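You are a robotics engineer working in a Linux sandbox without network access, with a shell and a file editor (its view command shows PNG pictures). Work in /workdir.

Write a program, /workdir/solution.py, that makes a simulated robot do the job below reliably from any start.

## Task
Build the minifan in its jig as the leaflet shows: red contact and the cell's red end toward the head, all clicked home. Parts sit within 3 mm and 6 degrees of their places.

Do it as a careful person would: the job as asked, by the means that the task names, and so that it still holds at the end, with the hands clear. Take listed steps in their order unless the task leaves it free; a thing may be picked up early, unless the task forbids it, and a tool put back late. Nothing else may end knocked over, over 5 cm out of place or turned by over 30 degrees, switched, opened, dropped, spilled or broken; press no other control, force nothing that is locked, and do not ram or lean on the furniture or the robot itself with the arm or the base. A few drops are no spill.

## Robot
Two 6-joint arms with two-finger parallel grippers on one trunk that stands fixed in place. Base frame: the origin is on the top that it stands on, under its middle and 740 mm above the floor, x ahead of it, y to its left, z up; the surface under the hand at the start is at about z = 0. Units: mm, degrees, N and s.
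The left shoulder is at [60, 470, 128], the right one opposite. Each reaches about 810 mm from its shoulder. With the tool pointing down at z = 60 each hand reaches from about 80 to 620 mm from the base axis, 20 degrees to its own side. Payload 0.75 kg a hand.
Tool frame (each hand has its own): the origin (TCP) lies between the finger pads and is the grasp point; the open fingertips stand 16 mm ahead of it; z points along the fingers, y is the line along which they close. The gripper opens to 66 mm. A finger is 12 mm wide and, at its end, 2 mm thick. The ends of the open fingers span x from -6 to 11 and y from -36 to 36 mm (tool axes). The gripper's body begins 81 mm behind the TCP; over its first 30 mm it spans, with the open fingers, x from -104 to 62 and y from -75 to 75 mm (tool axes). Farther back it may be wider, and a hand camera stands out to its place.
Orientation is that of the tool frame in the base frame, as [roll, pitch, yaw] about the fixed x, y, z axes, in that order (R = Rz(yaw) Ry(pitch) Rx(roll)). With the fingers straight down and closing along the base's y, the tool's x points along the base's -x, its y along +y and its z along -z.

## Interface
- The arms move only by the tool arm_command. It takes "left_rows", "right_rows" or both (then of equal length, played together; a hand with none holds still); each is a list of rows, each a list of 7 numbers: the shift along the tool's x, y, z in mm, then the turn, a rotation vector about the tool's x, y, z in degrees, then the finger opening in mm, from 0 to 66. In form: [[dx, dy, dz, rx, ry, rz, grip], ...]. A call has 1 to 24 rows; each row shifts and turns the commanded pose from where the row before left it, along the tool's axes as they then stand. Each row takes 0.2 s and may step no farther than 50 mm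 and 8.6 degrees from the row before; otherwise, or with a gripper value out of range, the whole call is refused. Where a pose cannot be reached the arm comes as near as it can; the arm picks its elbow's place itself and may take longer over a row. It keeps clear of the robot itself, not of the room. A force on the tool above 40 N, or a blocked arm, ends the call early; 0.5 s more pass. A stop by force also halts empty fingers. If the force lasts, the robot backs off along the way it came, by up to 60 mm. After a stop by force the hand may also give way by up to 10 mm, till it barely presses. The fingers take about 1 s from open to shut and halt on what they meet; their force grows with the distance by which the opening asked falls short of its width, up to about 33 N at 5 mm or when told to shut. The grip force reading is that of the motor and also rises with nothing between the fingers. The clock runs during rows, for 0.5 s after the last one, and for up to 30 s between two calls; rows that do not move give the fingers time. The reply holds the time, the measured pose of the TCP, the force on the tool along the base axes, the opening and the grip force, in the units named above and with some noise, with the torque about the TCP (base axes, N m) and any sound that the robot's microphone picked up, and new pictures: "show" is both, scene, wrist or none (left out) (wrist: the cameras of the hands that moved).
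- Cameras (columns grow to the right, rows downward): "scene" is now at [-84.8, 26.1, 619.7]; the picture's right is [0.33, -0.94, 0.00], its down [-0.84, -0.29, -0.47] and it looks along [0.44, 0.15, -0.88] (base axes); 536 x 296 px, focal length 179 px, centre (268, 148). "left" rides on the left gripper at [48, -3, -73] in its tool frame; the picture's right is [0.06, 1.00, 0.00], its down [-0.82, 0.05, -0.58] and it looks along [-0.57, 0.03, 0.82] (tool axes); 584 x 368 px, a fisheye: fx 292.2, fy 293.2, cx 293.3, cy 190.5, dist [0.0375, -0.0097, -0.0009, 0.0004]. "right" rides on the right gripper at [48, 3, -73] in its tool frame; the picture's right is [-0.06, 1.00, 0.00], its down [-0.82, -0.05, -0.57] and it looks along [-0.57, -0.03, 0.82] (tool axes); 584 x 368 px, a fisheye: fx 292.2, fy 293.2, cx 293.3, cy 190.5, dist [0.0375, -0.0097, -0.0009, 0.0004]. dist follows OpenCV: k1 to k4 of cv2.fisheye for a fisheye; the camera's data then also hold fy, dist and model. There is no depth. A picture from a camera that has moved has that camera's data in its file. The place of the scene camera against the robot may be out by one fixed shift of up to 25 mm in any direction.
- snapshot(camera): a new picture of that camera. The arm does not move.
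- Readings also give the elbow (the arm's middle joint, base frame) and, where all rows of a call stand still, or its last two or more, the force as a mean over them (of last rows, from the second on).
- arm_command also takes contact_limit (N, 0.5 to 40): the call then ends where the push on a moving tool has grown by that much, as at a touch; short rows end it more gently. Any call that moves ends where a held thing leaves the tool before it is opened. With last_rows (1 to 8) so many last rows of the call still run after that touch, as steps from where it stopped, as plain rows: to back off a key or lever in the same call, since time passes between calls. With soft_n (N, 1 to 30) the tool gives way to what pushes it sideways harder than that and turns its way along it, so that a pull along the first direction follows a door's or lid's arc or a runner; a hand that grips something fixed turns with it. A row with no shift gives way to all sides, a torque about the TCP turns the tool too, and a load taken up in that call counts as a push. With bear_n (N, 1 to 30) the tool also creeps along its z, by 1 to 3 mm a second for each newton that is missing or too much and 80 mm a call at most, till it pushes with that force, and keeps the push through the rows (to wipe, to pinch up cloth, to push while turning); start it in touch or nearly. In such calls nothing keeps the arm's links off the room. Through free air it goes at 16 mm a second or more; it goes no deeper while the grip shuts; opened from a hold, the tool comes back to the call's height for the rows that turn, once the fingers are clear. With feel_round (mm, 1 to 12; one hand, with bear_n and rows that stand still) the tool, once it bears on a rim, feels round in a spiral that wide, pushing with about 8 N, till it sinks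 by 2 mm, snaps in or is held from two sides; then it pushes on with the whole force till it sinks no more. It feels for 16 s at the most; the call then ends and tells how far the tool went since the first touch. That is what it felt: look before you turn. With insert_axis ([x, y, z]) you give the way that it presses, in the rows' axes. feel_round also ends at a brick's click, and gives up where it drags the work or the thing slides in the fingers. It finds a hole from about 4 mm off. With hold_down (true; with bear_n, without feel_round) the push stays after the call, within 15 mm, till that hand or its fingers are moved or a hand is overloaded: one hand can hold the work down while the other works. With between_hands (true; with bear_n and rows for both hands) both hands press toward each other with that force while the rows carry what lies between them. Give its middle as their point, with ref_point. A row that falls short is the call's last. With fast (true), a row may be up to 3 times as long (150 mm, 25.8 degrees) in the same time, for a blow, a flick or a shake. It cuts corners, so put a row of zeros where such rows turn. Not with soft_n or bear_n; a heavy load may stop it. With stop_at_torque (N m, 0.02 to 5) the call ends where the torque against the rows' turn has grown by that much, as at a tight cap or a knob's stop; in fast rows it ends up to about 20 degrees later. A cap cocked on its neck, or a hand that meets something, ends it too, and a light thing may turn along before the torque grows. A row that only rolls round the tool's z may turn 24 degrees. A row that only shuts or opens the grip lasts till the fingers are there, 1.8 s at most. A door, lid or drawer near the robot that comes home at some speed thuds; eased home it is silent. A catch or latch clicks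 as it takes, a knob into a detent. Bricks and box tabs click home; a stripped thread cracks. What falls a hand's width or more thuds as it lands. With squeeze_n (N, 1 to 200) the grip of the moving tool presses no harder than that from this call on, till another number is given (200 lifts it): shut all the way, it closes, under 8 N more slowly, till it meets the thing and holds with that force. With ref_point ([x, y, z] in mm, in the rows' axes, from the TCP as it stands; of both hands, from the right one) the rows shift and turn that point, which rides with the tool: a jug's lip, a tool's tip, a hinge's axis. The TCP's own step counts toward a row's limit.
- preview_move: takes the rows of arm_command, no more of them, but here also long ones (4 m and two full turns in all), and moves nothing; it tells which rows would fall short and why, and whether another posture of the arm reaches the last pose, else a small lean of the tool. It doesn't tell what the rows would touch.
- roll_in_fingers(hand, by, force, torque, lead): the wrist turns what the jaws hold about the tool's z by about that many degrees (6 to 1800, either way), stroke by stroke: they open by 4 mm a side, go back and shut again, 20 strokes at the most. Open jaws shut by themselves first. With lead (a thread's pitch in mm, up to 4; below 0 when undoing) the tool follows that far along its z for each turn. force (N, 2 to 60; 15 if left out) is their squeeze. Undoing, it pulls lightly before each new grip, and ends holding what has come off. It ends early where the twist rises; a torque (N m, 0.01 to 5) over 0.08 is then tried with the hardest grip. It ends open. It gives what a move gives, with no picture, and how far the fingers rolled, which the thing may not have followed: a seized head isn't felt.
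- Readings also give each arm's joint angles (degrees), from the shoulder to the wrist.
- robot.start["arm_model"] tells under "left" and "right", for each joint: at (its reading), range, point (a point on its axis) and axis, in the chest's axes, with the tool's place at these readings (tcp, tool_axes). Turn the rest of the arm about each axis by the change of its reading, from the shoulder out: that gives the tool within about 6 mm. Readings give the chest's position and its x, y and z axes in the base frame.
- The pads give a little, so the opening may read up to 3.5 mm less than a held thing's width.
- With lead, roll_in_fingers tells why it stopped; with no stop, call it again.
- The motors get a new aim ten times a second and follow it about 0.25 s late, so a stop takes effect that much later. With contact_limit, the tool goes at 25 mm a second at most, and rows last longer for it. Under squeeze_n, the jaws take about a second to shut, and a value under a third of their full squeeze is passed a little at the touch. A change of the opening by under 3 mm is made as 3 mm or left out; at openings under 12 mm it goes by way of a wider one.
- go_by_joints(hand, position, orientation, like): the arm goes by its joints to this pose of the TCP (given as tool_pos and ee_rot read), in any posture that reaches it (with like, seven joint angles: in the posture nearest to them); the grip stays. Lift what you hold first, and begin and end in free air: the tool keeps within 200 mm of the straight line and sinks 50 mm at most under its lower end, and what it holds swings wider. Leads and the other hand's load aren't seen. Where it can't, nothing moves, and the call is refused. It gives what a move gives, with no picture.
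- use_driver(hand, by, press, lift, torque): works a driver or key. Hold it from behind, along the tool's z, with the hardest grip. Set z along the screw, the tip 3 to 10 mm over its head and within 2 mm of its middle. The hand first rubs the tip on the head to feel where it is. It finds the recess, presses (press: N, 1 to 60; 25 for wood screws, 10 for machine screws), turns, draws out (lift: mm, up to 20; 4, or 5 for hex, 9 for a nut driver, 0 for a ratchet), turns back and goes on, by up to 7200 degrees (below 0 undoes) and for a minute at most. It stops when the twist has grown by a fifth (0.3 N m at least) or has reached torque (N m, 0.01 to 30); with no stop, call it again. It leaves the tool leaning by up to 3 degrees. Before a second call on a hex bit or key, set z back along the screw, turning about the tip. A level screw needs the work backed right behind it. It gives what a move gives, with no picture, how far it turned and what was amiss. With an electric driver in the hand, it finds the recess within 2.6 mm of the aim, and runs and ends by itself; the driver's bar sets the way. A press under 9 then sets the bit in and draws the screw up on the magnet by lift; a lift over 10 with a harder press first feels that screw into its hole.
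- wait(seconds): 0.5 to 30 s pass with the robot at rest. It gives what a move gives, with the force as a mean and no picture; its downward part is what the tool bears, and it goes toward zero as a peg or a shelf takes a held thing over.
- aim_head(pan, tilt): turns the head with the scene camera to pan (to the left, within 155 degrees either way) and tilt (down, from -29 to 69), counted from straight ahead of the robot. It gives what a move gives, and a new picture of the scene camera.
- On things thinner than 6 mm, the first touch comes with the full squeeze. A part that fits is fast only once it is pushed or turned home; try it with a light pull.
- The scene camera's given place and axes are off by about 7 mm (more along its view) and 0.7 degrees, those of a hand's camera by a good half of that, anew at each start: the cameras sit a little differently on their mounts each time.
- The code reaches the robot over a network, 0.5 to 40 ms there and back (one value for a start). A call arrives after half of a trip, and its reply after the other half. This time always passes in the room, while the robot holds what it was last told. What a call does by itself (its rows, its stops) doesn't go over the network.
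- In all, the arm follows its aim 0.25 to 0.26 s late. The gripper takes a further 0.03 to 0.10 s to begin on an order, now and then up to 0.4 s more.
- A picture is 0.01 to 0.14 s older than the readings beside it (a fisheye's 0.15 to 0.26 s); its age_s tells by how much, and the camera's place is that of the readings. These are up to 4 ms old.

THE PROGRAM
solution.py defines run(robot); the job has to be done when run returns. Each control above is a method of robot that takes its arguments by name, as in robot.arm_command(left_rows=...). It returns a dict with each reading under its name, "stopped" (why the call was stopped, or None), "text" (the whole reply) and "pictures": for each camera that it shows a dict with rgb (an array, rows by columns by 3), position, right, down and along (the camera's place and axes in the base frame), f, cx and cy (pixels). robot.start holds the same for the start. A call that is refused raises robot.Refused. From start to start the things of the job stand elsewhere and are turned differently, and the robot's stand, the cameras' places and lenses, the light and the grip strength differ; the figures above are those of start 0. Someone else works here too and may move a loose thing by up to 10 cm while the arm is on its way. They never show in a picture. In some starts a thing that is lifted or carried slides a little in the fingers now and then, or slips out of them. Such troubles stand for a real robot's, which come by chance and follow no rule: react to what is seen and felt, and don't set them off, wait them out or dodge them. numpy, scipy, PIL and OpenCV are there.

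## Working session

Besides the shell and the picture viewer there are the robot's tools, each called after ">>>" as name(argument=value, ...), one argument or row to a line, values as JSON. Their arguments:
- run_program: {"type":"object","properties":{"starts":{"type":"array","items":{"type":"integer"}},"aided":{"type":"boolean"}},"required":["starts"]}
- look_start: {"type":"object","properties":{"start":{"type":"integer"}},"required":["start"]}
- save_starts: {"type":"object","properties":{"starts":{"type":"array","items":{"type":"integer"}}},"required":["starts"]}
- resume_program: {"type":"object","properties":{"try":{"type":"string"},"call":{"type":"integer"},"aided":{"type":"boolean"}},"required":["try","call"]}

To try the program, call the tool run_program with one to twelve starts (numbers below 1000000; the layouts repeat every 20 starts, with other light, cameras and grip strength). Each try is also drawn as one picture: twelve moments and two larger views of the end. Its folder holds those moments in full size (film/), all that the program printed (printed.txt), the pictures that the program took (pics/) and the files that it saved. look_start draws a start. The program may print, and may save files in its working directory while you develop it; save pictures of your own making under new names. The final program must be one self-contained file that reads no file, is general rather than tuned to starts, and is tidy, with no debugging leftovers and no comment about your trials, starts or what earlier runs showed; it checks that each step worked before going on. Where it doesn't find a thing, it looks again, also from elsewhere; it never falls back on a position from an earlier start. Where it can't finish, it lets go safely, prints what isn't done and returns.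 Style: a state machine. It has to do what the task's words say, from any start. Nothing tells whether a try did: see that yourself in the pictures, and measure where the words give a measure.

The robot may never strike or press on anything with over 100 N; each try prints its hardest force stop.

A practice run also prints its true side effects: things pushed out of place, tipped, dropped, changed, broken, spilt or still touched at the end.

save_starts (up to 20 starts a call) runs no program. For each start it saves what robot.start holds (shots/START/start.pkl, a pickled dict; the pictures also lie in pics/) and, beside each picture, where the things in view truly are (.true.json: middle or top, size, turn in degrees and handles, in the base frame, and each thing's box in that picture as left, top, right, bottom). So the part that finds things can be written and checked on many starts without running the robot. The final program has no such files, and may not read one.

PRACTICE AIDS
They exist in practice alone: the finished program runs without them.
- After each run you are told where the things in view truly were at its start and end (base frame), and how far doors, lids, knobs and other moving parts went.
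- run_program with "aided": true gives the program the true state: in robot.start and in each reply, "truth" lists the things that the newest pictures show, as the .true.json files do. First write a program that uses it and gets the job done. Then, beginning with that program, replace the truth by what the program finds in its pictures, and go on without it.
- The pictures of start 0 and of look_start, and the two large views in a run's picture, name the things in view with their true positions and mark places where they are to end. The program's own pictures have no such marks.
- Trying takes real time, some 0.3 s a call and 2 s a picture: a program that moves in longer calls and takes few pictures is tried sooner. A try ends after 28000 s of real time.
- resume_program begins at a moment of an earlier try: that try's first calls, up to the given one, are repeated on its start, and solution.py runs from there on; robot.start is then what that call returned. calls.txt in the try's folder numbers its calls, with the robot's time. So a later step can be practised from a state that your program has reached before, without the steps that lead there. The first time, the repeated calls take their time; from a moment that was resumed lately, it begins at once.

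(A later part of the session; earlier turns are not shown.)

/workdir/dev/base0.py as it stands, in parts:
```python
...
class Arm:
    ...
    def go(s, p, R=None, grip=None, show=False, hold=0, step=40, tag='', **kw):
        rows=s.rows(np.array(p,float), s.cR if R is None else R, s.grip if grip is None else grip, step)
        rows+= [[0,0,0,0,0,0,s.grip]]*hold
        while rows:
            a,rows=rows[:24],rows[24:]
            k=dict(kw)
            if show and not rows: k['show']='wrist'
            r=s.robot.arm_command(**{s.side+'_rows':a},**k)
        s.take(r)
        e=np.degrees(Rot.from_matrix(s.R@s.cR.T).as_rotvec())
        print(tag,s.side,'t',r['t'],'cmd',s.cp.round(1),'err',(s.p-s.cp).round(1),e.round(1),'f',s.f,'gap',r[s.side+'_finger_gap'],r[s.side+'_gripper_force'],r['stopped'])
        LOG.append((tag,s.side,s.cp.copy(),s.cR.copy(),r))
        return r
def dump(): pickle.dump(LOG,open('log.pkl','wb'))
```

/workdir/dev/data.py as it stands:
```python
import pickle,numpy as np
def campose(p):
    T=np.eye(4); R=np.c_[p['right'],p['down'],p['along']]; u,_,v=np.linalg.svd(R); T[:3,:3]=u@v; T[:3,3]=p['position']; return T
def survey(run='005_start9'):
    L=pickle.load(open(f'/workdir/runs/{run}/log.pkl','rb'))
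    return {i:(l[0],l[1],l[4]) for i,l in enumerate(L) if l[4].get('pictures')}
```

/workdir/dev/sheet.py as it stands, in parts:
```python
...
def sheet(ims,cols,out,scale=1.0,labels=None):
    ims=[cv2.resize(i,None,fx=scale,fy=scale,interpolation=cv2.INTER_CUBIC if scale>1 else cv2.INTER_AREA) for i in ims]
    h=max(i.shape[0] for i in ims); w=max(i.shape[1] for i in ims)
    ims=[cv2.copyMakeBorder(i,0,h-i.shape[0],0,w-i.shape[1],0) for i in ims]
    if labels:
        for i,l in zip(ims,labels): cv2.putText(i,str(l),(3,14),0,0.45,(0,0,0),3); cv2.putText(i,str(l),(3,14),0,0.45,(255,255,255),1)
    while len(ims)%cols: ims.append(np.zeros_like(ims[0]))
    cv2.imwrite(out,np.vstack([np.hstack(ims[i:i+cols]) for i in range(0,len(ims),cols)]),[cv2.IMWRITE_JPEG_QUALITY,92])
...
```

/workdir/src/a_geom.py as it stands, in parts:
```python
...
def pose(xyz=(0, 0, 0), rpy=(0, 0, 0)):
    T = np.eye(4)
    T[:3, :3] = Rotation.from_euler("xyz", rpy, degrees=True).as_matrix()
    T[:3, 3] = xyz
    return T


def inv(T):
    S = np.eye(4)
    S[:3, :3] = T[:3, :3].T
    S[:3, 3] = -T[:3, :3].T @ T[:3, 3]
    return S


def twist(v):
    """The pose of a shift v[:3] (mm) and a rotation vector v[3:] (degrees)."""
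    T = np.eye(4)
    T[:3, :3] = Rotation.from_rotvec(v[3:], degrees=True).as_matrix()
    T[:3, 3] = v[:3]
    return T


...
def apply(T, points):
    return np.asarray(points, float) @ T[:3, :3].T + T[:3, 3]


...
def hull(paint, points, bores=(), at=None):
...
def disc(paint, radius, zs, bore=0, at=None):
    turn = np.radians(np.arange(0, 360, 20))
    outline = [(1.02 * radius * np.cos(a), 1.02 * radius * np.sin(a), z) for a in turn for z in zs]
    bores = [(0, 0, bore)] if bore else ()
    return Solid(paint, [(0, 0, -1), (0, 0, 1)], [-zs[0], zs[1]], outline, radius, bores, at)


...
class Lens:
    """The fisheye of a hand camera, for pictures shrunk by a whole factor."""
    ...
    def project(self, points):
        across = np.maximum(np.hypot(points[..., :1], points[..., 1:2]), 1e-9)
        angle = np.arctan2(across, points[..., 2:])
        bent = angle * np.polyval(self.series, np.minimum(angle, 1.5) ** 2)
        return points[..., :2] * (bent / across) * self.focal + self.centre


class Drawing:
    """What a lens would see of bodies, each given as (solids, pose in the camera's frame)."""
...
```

View /workdir/pics/a.png

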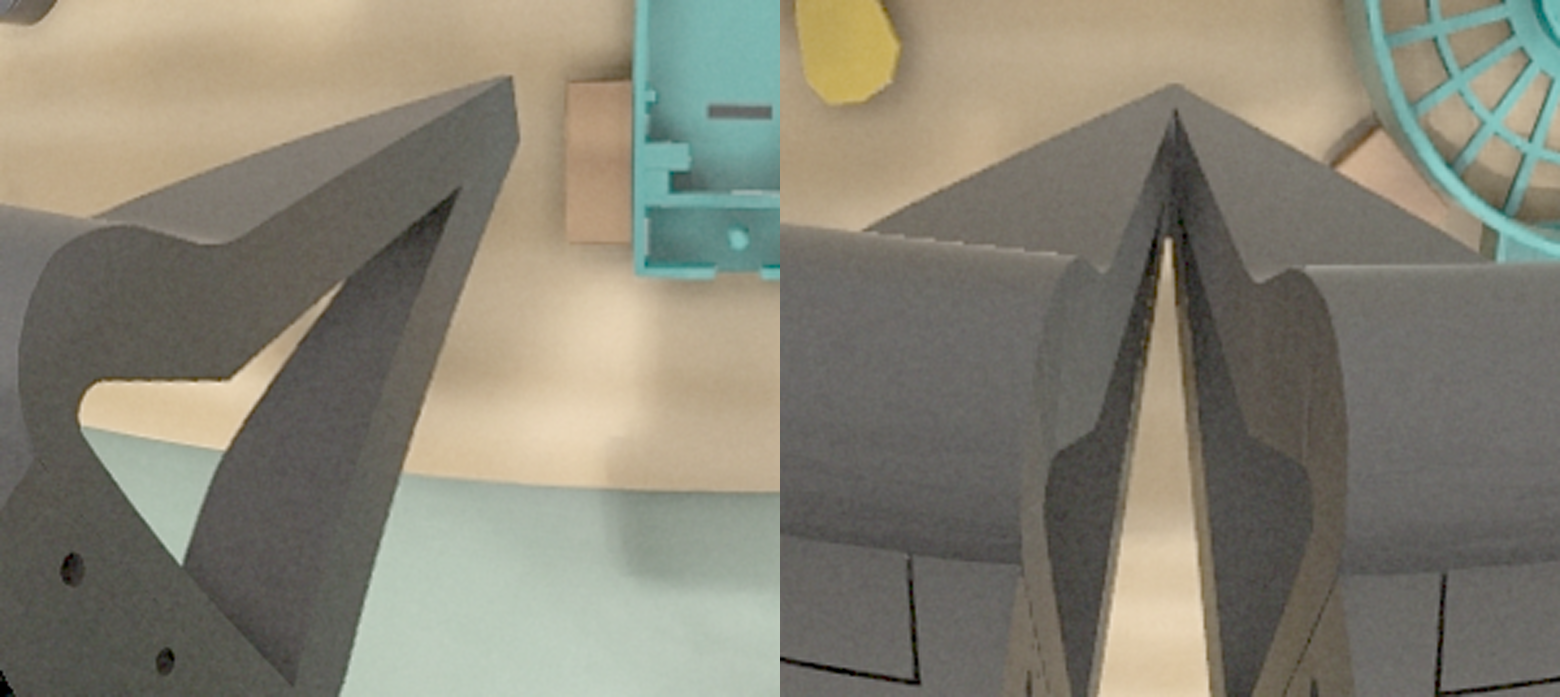

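```bash
cd /workdir; cat > src/c_align.py <<'EOF'


# ---------------------------------------------------------------- fitting models to pictures

def tones(rgb):
    """Two hue channels, which shadows hardly change, and a damped brightness."""
    mix = np.array([[1.4, -1.4, 0], [0.5, 0.5, -1], [0.15, 0.15, 0.15]], np.float32)
    return cv2.transform(np.log(rgb + 16), mix)


def blur(image, sigma):
    return cv2.GaussianBlur(image, (0, 0), sigma)


def sample(image, pixels):
    pixels = pixels.astype(np.float32)
    return cv2.remap(image, pixels[..., 0], pixels[..., 1], cv2.INTER_LINEAR,
                     borderMode=cv2.BORDER_REPLICATE)


def colour_in(drawing, rgb):
    """The drawing in colours, under the light and colour cast that the board shows."""
    table = np.array(list(PAINTS.values()), np.float32)
    top, side = table[drawing.paint, 0], table[drawing.paint, 1]
    image = side + (top - side) * drawing.light[..., None]
    wood = drawing.paint == list(PAINTS).index("wood")
    if wood.sum() > 200:
        image *= np.median(rgb[wood][::7], axis=0) / table[list(PAINTS).index("wood"), 0]
    return np.minimum(image, 255)


def find_edges(model, drawing, lens, spacing):
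    """Pixels on the drawn edges, their normals, and the pixel of the surface that makes each."""
    gx, gy = cv2.Sobel(model, cv2.CV_32F, 1, 0) / 8, cv2.Sobel(model, cv2.CV_32F, 0, 1) / 8
    total = np.ones((1, 3), np.float32)
    xx, yy, xy = (cv2.transform(a * b, total) for a, b in ((gx, gx), (gy, gy), (gx, gy)))
    strength = np.sqrt(xx + yy)
    rows, cols = np.nonzero((strength > 0.02) & lens.usable)
    angle = 0.5 * np.arctan2(2 * xy[rows, cols], xx[rows, cols] - yy[rows, cols])
    pixels, normals = np.c_[cols, rows], np.c_[np.cos(angle), np.sin(angle)]
    keep = np.where(np.abs(normals[:, 0]) > 0.707, rows, cols) % spacing == 0
    keep &= (pixels > 3).all(1) & (pixels < (lens.width - 4, lens.height - 4)).all(1)
    pixels, normals = pixels[keep], normals[keep]
    if len(pixels):
        ridge = sample(strength, pixels[:, None] + normals[:, None] * [[-1], [0], [1]])
        keep = (ridge[:, 1] > ridge[:, 0]) & (ridge[:, 1] >= ridge[:, 2])
        pixels, normals = pixels[keep], normals[keep]
    beside = np.rint(pixels[:, None] + normals[:, None] * [[-1.4], [0], [1.4]]).astype(int)
    nearest = drawing.near[beside[..., 1], beside[..., 0]].argmax(1)
    return pixels, normals, beside[np.arange(len(pixels)), nearest]


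def match_edges(model, seen, pixels, normals, step, reach):
    """How well the picture across each edge matches the drawing, for a range of shifts."""
    half = 8
    along = np.arange(-half - reach, half + reach + 1) * step
    lines = pixels[:, None] + normals[:, None] * along[:, None]
    drawn = sample(model, lines[:, reach:-reach])
    drawn = drawn - drawn.mean(1, keepdims=True)
    found = np.lib.stride_tricks.sliding_window_view(sample(seen, lines), 2 * half + 1, axis=1)
    found = found - found.mean(-1, keepdims=True)
    drawn_power = (drawn ** 2).sum((1, 2))[:, None]
    found_power = np.einsum("nsck,nsck->ns", found, found)
    product = np.einsum("nkc,nsck->ns", drawn, found)
    likeness = product / np.sqrt(drawn_power * (found_power + 0.12 * drawn_power + 0.01))
    return along[half:-half], likeness


class Fit:
    """The parameters with which a model of the scene best explains one picture.

    place(x) gives the bodies for parameters x, whose prior is 0 +- spread.
    """

    STAGES = {"wide": (2, 2.0, 1.4, 12), "near": (2, 1.0, 0.6, 8), "fine": (1, 1.1, 0.5, 7)}

    def __init__(self, rgb, lenses, place, spread, up, stages, start=None):
        self.rgb, self.lenses, self.place, self.up = rgb, lenses, place, up
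        self.spread = np.asarray(spread, float)
        self.x = np.zeros(len(self.spread)) if start is None else np.array(start, float)
        self.error = self.spread.copy()
        self.body, self.likeness = np.zeros(0, int), np.zeros(0)
        for stage in stages:
            self.refine(*self.STAGES[stage])

    def refine(self, shrink, sigma, step, reach):
        lens = self.lenses[shrink]
        rgb = cv2.resize(self.rgb, (lens.width, lens.height), interpolation=cv2.INTER_AREA)
        rgb = rgb.astype(np.float32)
        bodies = self.place(self.x)
        drawing = self.drawing = Drawing(lens, bodies, self.up)
        model = tones(blur(colour_in(drawing, rgb), sigma))
        seen = tones(blur(rgb, np.sqrt(max(sigma ** 2 - (0.9 / shrink) ** 2, 0.3))))
        pixels, normals, source = find_edges(model, drawing, lens, 2)
        vague = np.isin(drawing.paint, [list(PAINTS).index(p) for p in VAGUE_PAINTS])
        vague = cv2.dilate(vague.astype(np.uint8), np.ones((7, 7), np.uint8))
        keep = (vague[pixels[:, 1], pixels[:, 0]] == 0)
        keep &= drawing.body[source[:, 1], source[:, 0]] >= 0
        pixels, normals, source = pixels[keep], normals[keep], source[keep]
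        if len(pixels) < 10:
            return
        body = drawing.body[source[:, 1], source[:, 0]]
        points = lens.ray(pixels) / drawing.near[source[:, 1], source[:, 0], None]
        backs = [inv(T) for _, T in bodies]

        def shifts(x):
            moves = np.array([T @ back for (_, T), back in zip(self.place(x), backs)])[body]
            moved = np.einsum("nij,nj->ni", moves[:, :3, :3], points) + moves[:, :3, 3]
            return ((lens.project(moved) - pixels) * normals).sum(1)

        slopes = np.stack([shifts(self.x + d) for d in 0.01 * np.eye(len(self.x))], 1) / 0.01
        offsets, likeness = match_edges(model, seen, pixels, normals, step, reach)
        odds = np.exp(14 * (likeness - 0.6))
        change = np.zeros(len(self.x))
        prior = np.diag(self.spread ** -2.0)
        for width in np.geomspace(0.6 * reach * step, 1.6 * step, 9):
            expected = slopes @ change
            belief = odds * np.exp(-0.5 * ((offsets - expected[:, None]) / width) ** 2)
            mass = belief.sum(1) + 1e-9
            target = belief @ offsets / mass
            doubt = belief @ offsets ** 2 / mass - target ** 2
            weight = mass / (mass + 8 * width / step) / (1.0 + 2 * doubt)
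            weight /= 1 + ((target - expected) / width) ** 2
            system = slopes.T @ (slopes * weight[:, None]) + prior
            change = np.linalg.solve(system, slopes.T @ (weight * target) - prior @ self.x)
        self.x = self.x + change
        self.error = np.sqrt(np.diag(np.linalg.inv(system)))
        close = np.abs(offsets - (slopes @ change)[:, None]) <= 2.1 * step
        self.body, self.likeness = body, np.where(close, likeness, -1).max(1)
        self.debug = (pixels, normals, target - slopes @ change, weight, model, seen)

    def support(self, index):
        """How many edge points of a body the picture bears out, and their share."""
        good = self.likeness[self.body == index] > 0.6
        return int(good.sum()), float(good.mean()) if len(good) else 0.0
EOF
cat > dev/tri.py <<'EOF'
import sys; sys.path.insert(0,'/workdir/dev')
exec(open('/workdir/src/a_geom.py').read())
from data import *
S=survey(); lens=Lens(S[45][2]['pictures']['left'])
r=S[45][2]; T=pose(r['left_tool_pos'],r['left_ee_rot']); C=inv(T)@campose(r['pictures']['left']); print(C.round(3))
r=S[15][2]; T=pose(r['right_tool_pos'],r['right_ee_rot']); print((inv(T)@campose(r['pictures']['right'])).round(3))
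def ray(px): return C[:3,:3]@lens.ray(np.array(px,float))
o=lambda x,y:((x+.5)/2.6-.5,(y+.5)/2.6-.5+100); c=lambda x,y:((x-780+.5)/2.6-.5+140,(y+.5)/2.6-.5+100)
for n,a,b in [('tip',o(512,76),c(1175,86)),('concave',o(215,245),c(1103,273)),('bump',o(130,226),c(1072,256)),('holeknee',o(229,379),c(1099,428)),('holeend',o(78,412),c(1046,490))]:
    ra,rb=ray(a),ray(b)
    for sg in (1,):
        k=np.linalg.lstsq(np.c_[ra,-rb],np.array([0,-33.*sg,0]),rcond=None); print(n,(C[:3,3]+k[0][0]*ra).round(1),(C[:3,3]+k[0][1]*rb).round(1))
EOF
python3 dev/tri.py
```

```text
[[ 5.9000e-02 -8.1700e-01 -5.7400e-01  4.7780e+01]
 [ 9.9800e-01  4.9000e-02  3.3000e-02 -3.3960e+00]
 [ 1.0000e-03 -5.7500e-01  8.1800e-01 -7.1853e+01]
 [ 0.0000e+00  0.0000e+00  0.0000e+00  1.0000e+00]]
[[-6.1000e-02 -8.1700e-01 -5.7400e-01  4.7763e+01]
 [ 9.9800e-01 -5.0000e-02 -3.6000e-02  1.3410e+00]
 [ 1.0000e-03 -5.7500e-01  8.1800e-01 -7.2472e+01]
 [ 0.0000e+00  0.0000e+00  0.0000e+00  1.0000e+00]]
tip [  7.7 -34.7  19.4] [ 7.5 -1.7 19.3]
concave [ 20.1 -39.3 -36.6] [ 20.1  -6.3 -36.6]
bump [ 25.4 -40.4 -42.2] [ 25.5  -7.4 -42.2]
holeknee [ 11.4 -39.3 -40.8] [ 11.3  -6.3 -40.9]
holeend [ 19.4 -40.7 -52.1] [ 19.6  -7.7 -51.8]
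```

```bash
cd /workdir; cat >> dev/tri.py <<'EOF'
def hit(px,n,d):
    r=ray(px); n=np.array(n,float); return (C[:3,3]+r*(d-n@C[:3,3])/(n@r)).round(1)
s=6.3/56
for n,p in [('tipf',o(512,76)),('tipr',o(519,140)),('rear1',o(470,280)),('rear2',o(404,470)),('rear3',o(338,695)),('apex',o(461,186)),('front',o(360,160)),('hole_rear',o(295,683)),('knee2',o(181,565)),('k1',o(19,360)),('k2',o(40,275)),('k3',o(80,235))]:
    print(n,hit(p,[0,1,-s],-33-s*19.3))
t=(20.1-7.6)/56
for n,p in [('E',o(95,217)),('E2',o(300,141)),('Ec',c(860,231)),('Ec2',c(1020,155)),('Ecr',c(1490,258))]:
    print(n,hit(p,[1,0,t],7.6+t*19.3))
EOF
python3 dev/tri.py | tail -17
```

```text
tipf [  9.4 -33.4  15.6]
tipr [  0.1 -33.4  15.6]
rear1 [ -8.7 -35.6  -3.5]
rear2 [-16.9 -38.1 -26.2]
rear3 [-24.7 -40.8 -49.7]
apex [  3.2 -35.3  -1.4]
front [ 16.1 -37.2 -18.1]
hole_rear [-16.5 -41.  -52.1]
knee2 [  4.2 -41.1 -52.5]
k1 [ 24.5 -41.2 -53.3]
k2 [ 27.4 -40.8 -49.6]
k3 [ 27.5 -40.4 -46.1]
E [ 19.3 -55.7 -33.2]
E2 [ 14.6 -47.5 -12.2]
Ec [ 19.1 -23.2 -32.2]
Ec2 [ 15.  -15.6 -14. ]
Ecr [ 19.   19.9 -31.6]
```

```bash
cd /workdir; cat > src/b_model.py <<'EOF'


# ---------------------------------------------------------------- the kit, the jig and the hand
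# The jig's frame has its origin on the board under the middle of the fan's head, with x from
# the handle to the head. A part's frame has its origin under its middle and the jig's axes.

PAINTS = {
    "table": ((115, 140, 110), (115, 140, 110)),
    "wood": ((195, 155, 100), (125, 95, 60)),
    "block": ((150, 98, 58), (85, 55, 32)),
    "teal": ((55, 160, 140), (22, 88, 76)),
    "teal floor": ((45, 128, 112), (22, 88, 76)),
    "gap": ((100, 88, 52), (100, 88, 52)),
    "white": ((200, 195, 182), (130, 124, 112)),
    "grey": ((62, 60, 58), (36, 30, 25)),
    "black": ((52, 52, 50), (26, 24, 20)),
    "hole": ((35, 25, 15), (35, 25, 15)),
    "red": ((195, 48, 42), (115, 28, 22)),
    "blue": ((55, 92, 160), (32, 52, 98)),
    "green": ((35, 105, 48), (18, 55, 25)),
    "orange": ((210, 98, 35), (135, 60, 20)),
    "yellow": ((205, 160, 35), (125, 95, 20)),
    "brass": ((170, 128, 35), (125, 90, 20)),
    "steel": ((165, 160, 152), (125, 100, 68)),
    "finger": ((40, 38, 34), (36, 34, 30)),
    "knuckle": ((40, 38, 34), (36, 34, 30)),
}
VAGUE_PAINTS = ("knuckle",)


def turned(degrees):
    return pose(rpy=(0, 0, degrees))


def mirrored(paint, xs, ys, zs):
    return [box(paint, xs, side * np.array(ys), zs) for side in (1, -1)]


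def finger(side):
    blade = [(-1.5, 0, 16), (8, 0, 16), (-1.5, 2, 16), (8, 2, 16),
             (-21.5, 5.8, -36), (18.8, 5.8, -36), (-21.5, 8, -36), (18.8, 23.5, -36)]
    section = [(19, -33), (27, -41), (28.5, -50), (25, -60), (-30, -60), (-21, -36)]
    knuckle = [(x, y, z) for x, z in section for y in (6.5, 80)]
    return [hull(paint, np.array(points) * (1, side, 1))
            for paint, points in (("finger", blade), ("knuckle", knuckle))]


FINGERS = {side: finger(side) for side in (1, -1)}

BOARD = [box("wood", (-227, 83), (-370, 370), (-21, 0))]
SHELL = [
    disc("teal", 52, (0, 16), 49.5),
    disc("teal floor", 20, (0, 2.5)),
    box("teal floor", (-178, -50), (-20, 20), (0, 2.5)),
    *mirrored("teal", (-178, -48), (17.5, 20), (0, 16)),
]
EOF
cat > dev/lib.py <<'EOF'
import sys,time; sys.path.insert(0,'/workdir/dev')
import glob
for f in sorted(glob.glob('/workdir/src/[abc]_*.py')): exec(compile(open(f).read(),f,'exec'))
from data import *; from sheet import sheet
np.set_printoptions(linewidth=200,suppress=True,precision=2)
def lenses(p): return {k:Lens(p,k) for k in (1,2)}
def overlay(fit,zoom=2,crop=None,gamma=1):
    rgb=(255*(fit.rgb/255.)**gamma).astype(np.uint8)
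    im=cv2.resize(rgb[:,:,::-1],None,fx=zoom,fy=zoom,interpolation=cv2.INTER_CUBIC)
    px,n,res,w,model,seen=fit.debug; k=fit.rgb.shape[1]/model.shape[1]
    for p,l in zip(px,fit.likeness):
        q=np.rint((p+.5)*k*zoom-.5).astype(int); cv2.circle(im,tuple(map(int,q)),1 if zoom>2 else 0,(0,255,0) if l>0.6 else (0,0,255),-1)
    if crop: x0,y0,x1,y1=[int(c*zoom) for c in crop]; im=im[y0:y1,x0:x1]
    return im.copy()
def ortho(rgb,lens,T,xs,ys,z,res):
    X,Y=np.meshgrid(np.arange(xs[0],xs[1],1/res),np.arange(ys[1],ys[0],-1/res))
    px=lens.project(apply(T,np.dstack([X,Y,0*X+z]))).astype(np.float32)
    return cv2.remap(rgb[:,:,::-1],px[...,0],px[...,1],cv2.INTER_CUBIC)
def grid(im,xs,ys,res,step=10):
    im=im.copy()
    for x in np.arange(np.ceil(xs[0]/step)*step,xs[1],step):
        u=int(round((x-xs[0])*res)); cv2.line(im,(u,0),(u,8),(255,255,255),1); cv2.putText(im,'%d'%x,(u+2,18),0,0.36,(255,255,255),1)
        for y in np.arange(np.ceil(ys[0]/step)*step,ys[1],step): cv2.circle(im,(u,int(round((ys[1]-y)*res))),1,(0,255,255),-1)
    for y in np.arange(np.ceil(ys[0]/step)*step,ys[1],step):
        cv2.putText(im,'%d'%y,(1,int((ys[1]-y)*res)+4),0,0.36,(255,255,255),1)
    return im
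def hand_bodies(T,gap): return [(FINGERS[s],T@pose((0,s*gap/2,0))) for s in (1,-1)]
def fit_hand(r,side,L,prev=None):
    p=r['pictures'][side]; H=inv(campose(p))@pose(r[side+'_tool_pos'],r[side+'_ee_rot']); gap=r[side+'_finger_gap']
    bg=[box('wood',(-900,900),(-900,900),(300,301))]
    f=Fit(p['rgb'],L,lambda x:hand_bodies(H@twist(x),gap)+[(bg,np.eye(4))],[4,4,4,.5,.5,.5],np.array([0,0,-1.]),['wide','near','fine','fine'])
    return H@twist(f.x),f
EOF
cat > dev/t1.py <<'EOF'
from lib import *
S=survey(); L=lenses(S[45][2]['pictures']['left'])
t=time.time(); H,f=fit_hand(S[45][2],'left',L); print(time.time()-t,f.x,f.error,f.support(0),f.support(1))
ims=[overlay(f,1.3)]
J=pose((447,75,21)); P={}
for i in [34,35,36,37,39,40,41,42,45,46,47,48,49,50,51,52]:
    r=S[i][2]; p=r['pictures']['left']; T0=inv(campose(p))@J; Tt=inv(J)@pose(r['left_tool_pos']); t=time.time()
    W=lambda x:T0@Tt@twist(x)@inv(Tt)
    f=Fit(p['rgb'],L,lambda x:[(BOARD+SHELL,W(x))]+hand_bodies(H,66),[15,15,15,4,4,4],T0[:3,2],['wide','wide','wide','near','near','fine','fine'])
    print(i,round(time.time()-t,2),f.x,f.error,f.support(0)); P[i]=W(f.x)
    if i in (36,40,47,49,51): ims.append(overlay(f,1.3))
pickle.dump((H,P),open('P.pkl','wb'))
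sheet(ims,2,'../pics/a.png')
EOF
cd dev; python3 t1.py
```

```text
0.0975656509399414 [-0.68 -1.56  4.35  0.26 -0.42  0.28] [0.06 0.06 0.14 0.18 0.15 0.12] (168, 0.9130434782608695) (171, 0.9193548387096774)
34 0.17 [ 2.42  1.01 -5.55  0.25 -0.58  2.26] [0.05 0.13 0.24 0.12 0.07 0.03] (1228, 0.8551532033426184)
35 0.15 [ 3.05  1.14 -7.72  0.09 -1.05  2.22] [0.11 0.12 0.2  0.13 0.07 0.05] (913, 0.7857142857142857)
36 0.16 [ 3.58  0.86 -7.64  0.34 -1.06  2.14] [0.17 0.1  0.19 0.11 0.07 0.05] (993, 0.801452784503632)
37 0.16 [ 2.48  0.75 -4.73  0.26 -0.21  2.25] [0.08 0.1  0.17 0.11 0.09 0.06] (937, 0.8433843384338434)
39 0.15 [-0.22 -0.17 -4.17  0.05  1.04  2.05] [0.13 0.1  0.19 0.07 0.1  0.07] (693, 0.6398891966759003)
40 0.16 [-0.11 -0.19 -4.25  0.01  0.88  2.18] [0.11 0.1  0.1  0.04 0.04 0.06] (675, 0.5793991416309013)
41 0.15 [ 4.45  4.16 -1.98  3.11  1.55 -1.03] [0.36 0.13 0.12 0.09 0.1  0.08] (436, 0.43469591226321036)
42 0.14 [  7.01 -17.64  -4.44  12.47   4.9   -5.  ] [0.31 0.34 0.3  0.16 0.11 0.1 ] (318, 0.4234354194407457)
45 0.13 [ 1.04  2.94 -7.08 -0.58  0.4   2.25] [0.36 0.2  0.23 0.24 0.22 0.07] (616, 0.7877237851662404)
46 0.15 [ 6.8   3.48 -6.14 -0.87  2.69  2.32] [0.35 0.13 0.17 0.14 0.2  0.04] (857, 0.7256562235393734)
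47 0.16 [ 0.39  4.37 -6.32 -2.12 -1.59  2.43] [0.15 0.27 0.18 0.3  0.16 0.04] (900, 0.7177033492822966)
48 0.17 [ 0.11  2.74 -4.43 -0.17 -0.81  2.2 ] [0.17 0.17 0.15 0.17 0.15 0.04] (1068, 0.7216216216216216)
49 0.17 [ 1.36  3.46 -3.96 -0.9   0.14  2.16] [0.17 0.11 0.09 0.12 0.13 0.05] (1024, 0.6813040585495675)
50 0.17 [-0.36  3.07 -3.75  0.3   0.51  2.19] [0.08 0.12 0.09 0.11 0.04 0.05] (1004, 0.6933701657458563)
51 0.15 [-0.66  3.24 -7.16  0.29  1.45  2.24] [0.08 0.08 0.2  0.11 0.07 0.05] (826, 0.6353846153846154)
52 0.14 [-9.94  2.64 -8.6   0.3  -1.09  2.27] [0.35 0.08 0.18 0.13 0.13 0.06] (684, 0.7711386696730552)
```

View /workdir/pics/a.png

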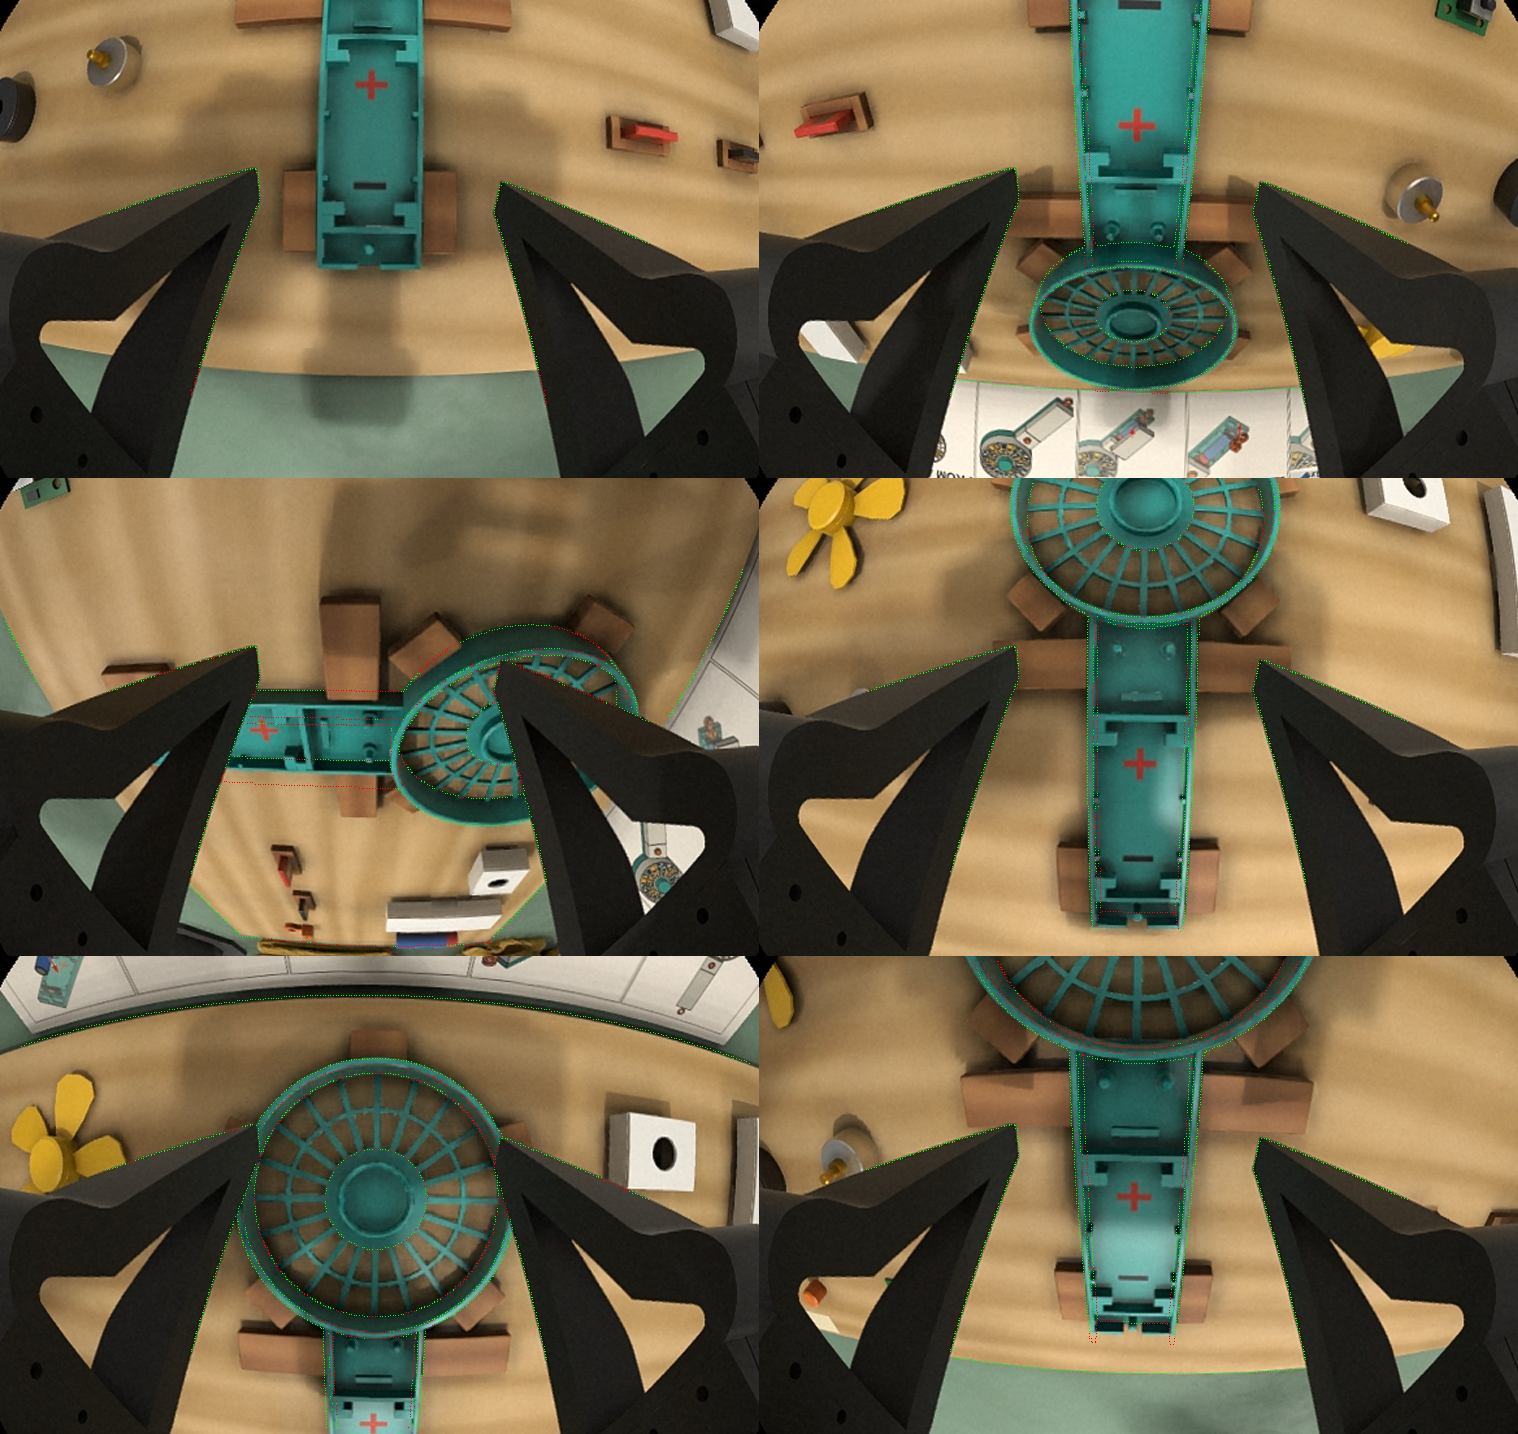

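```bash
cd /workdir; sed -i 's/(17.5, 20), (0, 16))/(17.8, 20), (0, 11))/' src/b_model.py; cd dev; python3 t1.py | cut -c1-60 | tr '\n' ';'; cat > t2.py <<'EOF'
from lib import *
S=survey(); L=lenses(S[45][2]['pictures']['left']); H,P=pickle.load(open('P.pkl','rb'))
ims=[]
for i,xs,z in [(45,(-185,-115),11),(47,(-115,-45),11),(34,(-185,-115),2.5),(36,(-115,-45),2.5),(42,(-185,-115),11),(40,(-115,-45),11),(46,(-185,-115),2.5),(51,(-115,-45),2.5)]:
    ys=(-24,24); im=ortho(S[i][2]['pictures']['left']['rgb'],L[1],P[i],xs,ys,z,10)
    im=cv2.convertScaleAbs(im,alpha=1.7,beta=-30)
    print(i,inv(P[i])[:3,3]); ims.append(grid(im,xs,ys,10,5))
sheet(ims,2,'../pics/a.png')
EOF
python3 t2.py
```

```text
0.0968163013458252 [-0.68 -1.56  4.35  0.26 -0.42  0.28] [0.;34 0.19 [ 2.52  0.92 -3.58  0.3  -0.13  2.27] [0.05 0.14 0.2;35 0.17 [ 2.95  0.94 -4.18  0.29 -0.08  2.19] [0.1  0.12 0.1;36 0.17 [ 2.64  0.85 -3.93  0.25 -0.03  2.21] [0.16 0.1  0.1;37 0.17 [ 2.54  0.68 -3.61  0.25  0.31  2.23] [0.07 0.1  0.1;39 0.18 [-0.31 -0.17 -4.3  -0.02  0.93  1.99] [0.13 0.1  0.1;40 0.18 [-0.23  0.08 -4.32  0.    0.81  2.08] [0.11 0.1  0.1;41 0.17 [ 7.12  0.31 -1.89  1.69  2.3   0.41] [0.31 0.12 0.1;42 0.16 [-1.46  0.17 -4.93  0.17  0.11  2.06] [0.25 0.18 0.1;45 0.14 [ 0.91  2.94 -4.29 -0.4  -0.45  2.15] [0.35 0.23 0.2;46 0.16 [ 2.14  3.39 -3.63 -0.8   0.09  2.37] [0.28 0.13 0.1;47 0.17 [ 1.87  3.49 -3.49 -0.92  0.25  2.24] [0.13 0.3  0.1;48 0.18 [ 1.62  3.16 -3.06 -0.47  0.54  2.15] [0.17 0.18 0.1;49 0.19 [ 1.8   3.46 -3.77 -0.94  0.5   2.13] [0.17 0.13 0.0;50 0.19 [-0.3   3.12 -3.51  0.27  0.49  2.17] [0.08 0.12 0.0;51 0.18 [ 0.05  3.28 -3.91  0.33  0.57  2.26] [0.07 0.08 0.1;52 0.15 [-5.87  2.79 -4.81  0.27 -1.24  2.32] [0.32 0.09 0.1;45 [-150.69   -1.26  153.63]
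47 [-72.71   1.04 149.49]
34 [-251.94    1.    126.92]
36 [-155.9     0.84  127.67]
42 [-153.66  109.31  118.35]
40 [-56.78 110.74 112.71]
46 [-113.23    1.5   150.72]
51 [-31.3   -2.8  125.07]
```

View /workdir/pics/a.png

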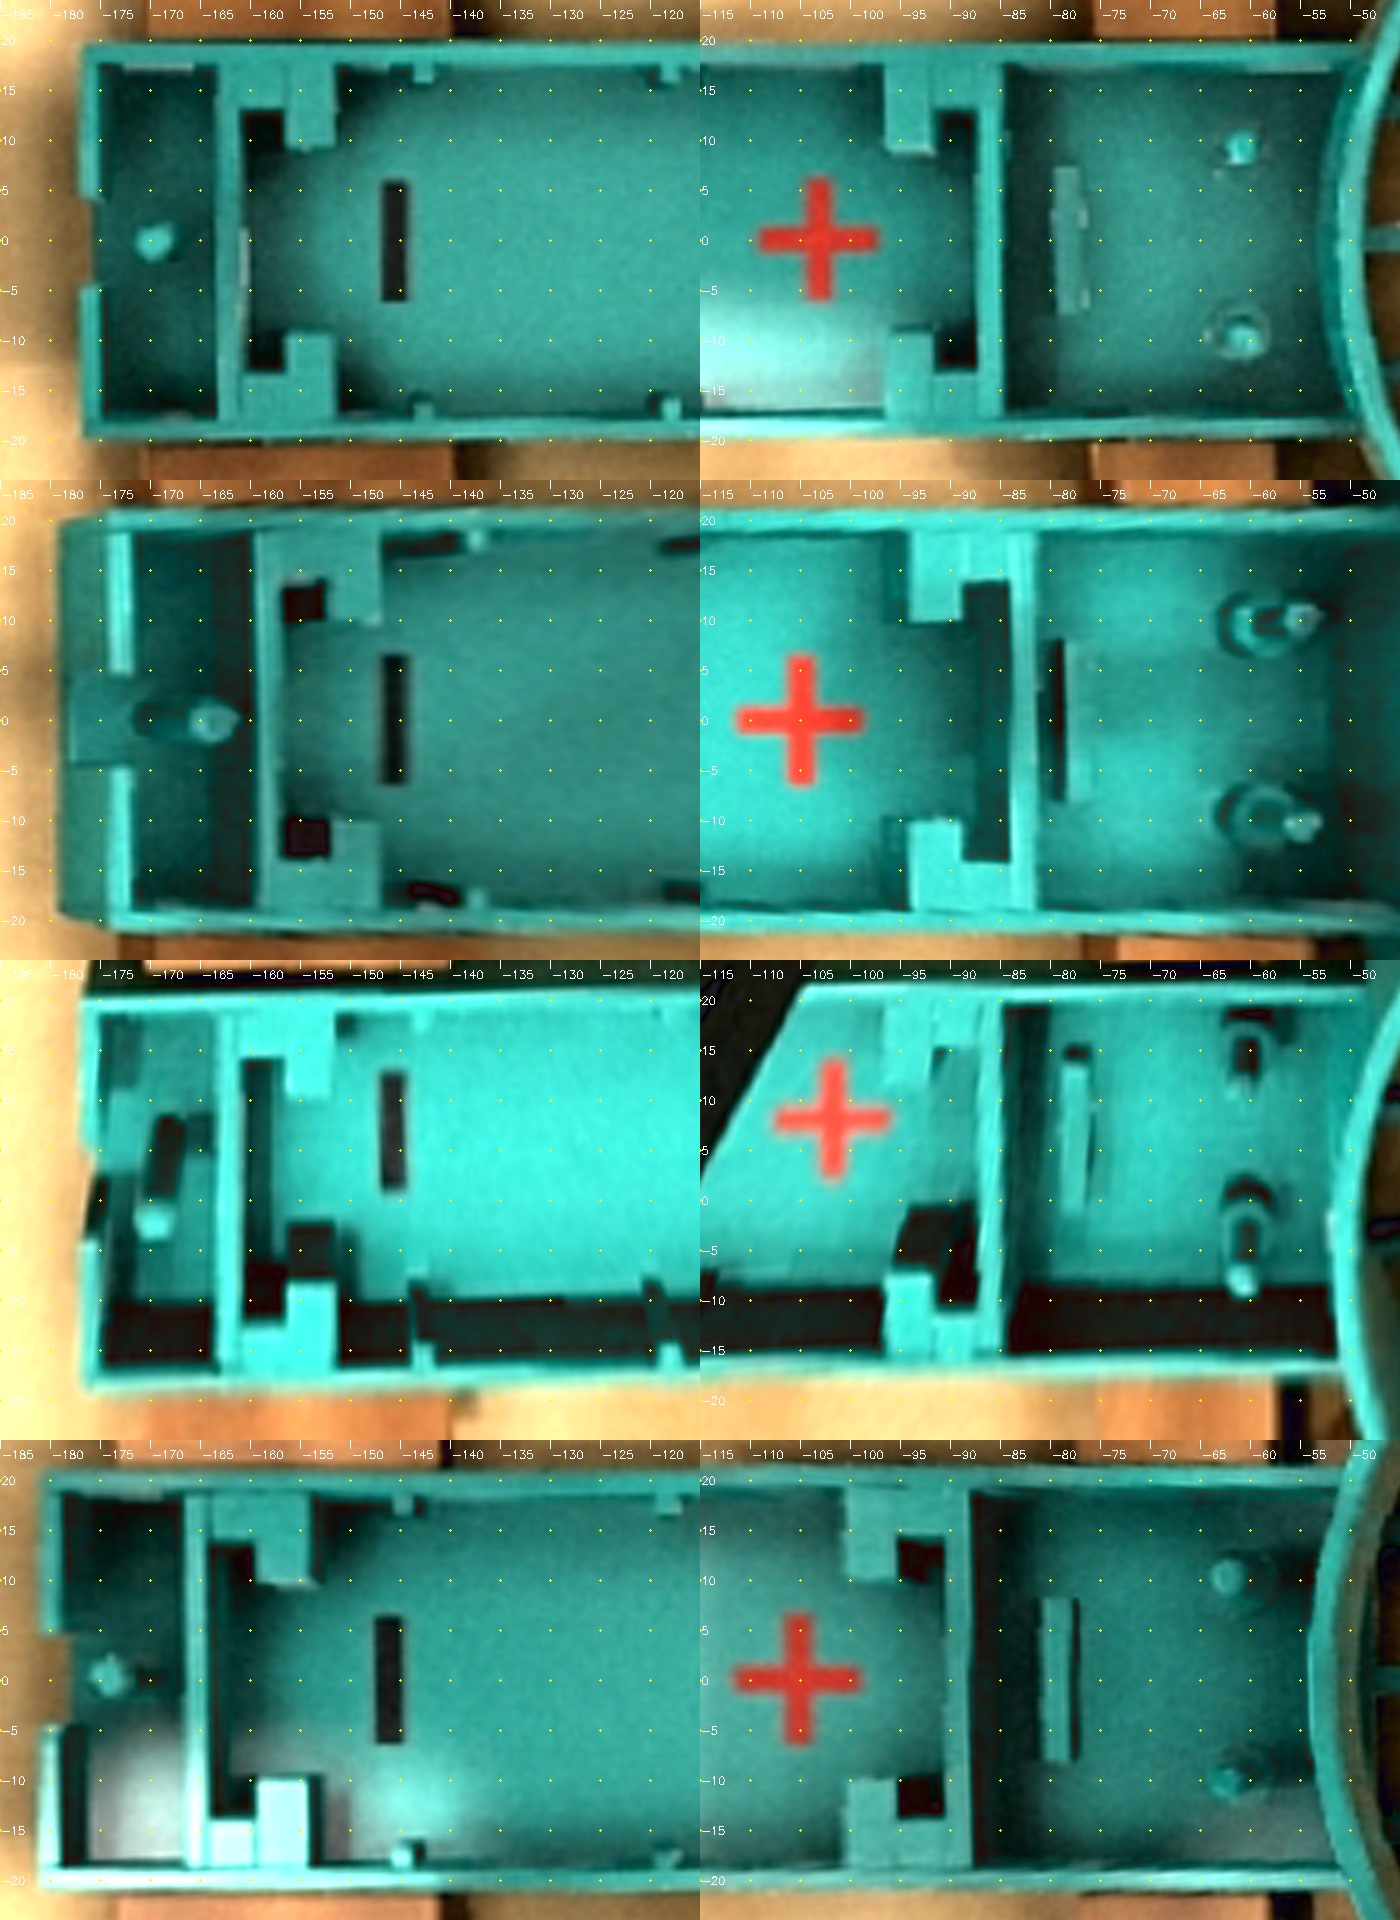

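```bash
cd /workdir/dev; cat > t2.py <<'EOF'
from lib import *
S=survey(); L=lenses(S[45][2]['pictures']['left']); H,P=pickle.load(open('P.pkl','rb'))
ims=[]
for i,xs,ys,z,res in [(49,(-90,75),(-65,65),6,4.5),(37,(-40,40),(-32,32),2.5,9),(47,(-190,-25),(-65,65),6,4.5),(39,(-40,40),(-32,32),2.5,9)]:
    im=ortho(S[i][2]['pictures']['left']['rgb'],L[1],P[i],xs,ys,z,res)
    im=cv2.convertScaleAbs(im,alpha=1.4,beta=-20)
    print(i,inv(P[i])[:3,3]); ims.append(grid(im,xs,ys,res,10 if res<6 else 5))
sheet(ims,2,'../pics/a.png')
EOF
python3 t2.py
```

```text
49 [ 15.28  -0.67 149.51]
37 [-94.01   2.44 129.41]
47 [-72.71   1.04 149.49]
39 [  0.91 113.22 124.29]
```

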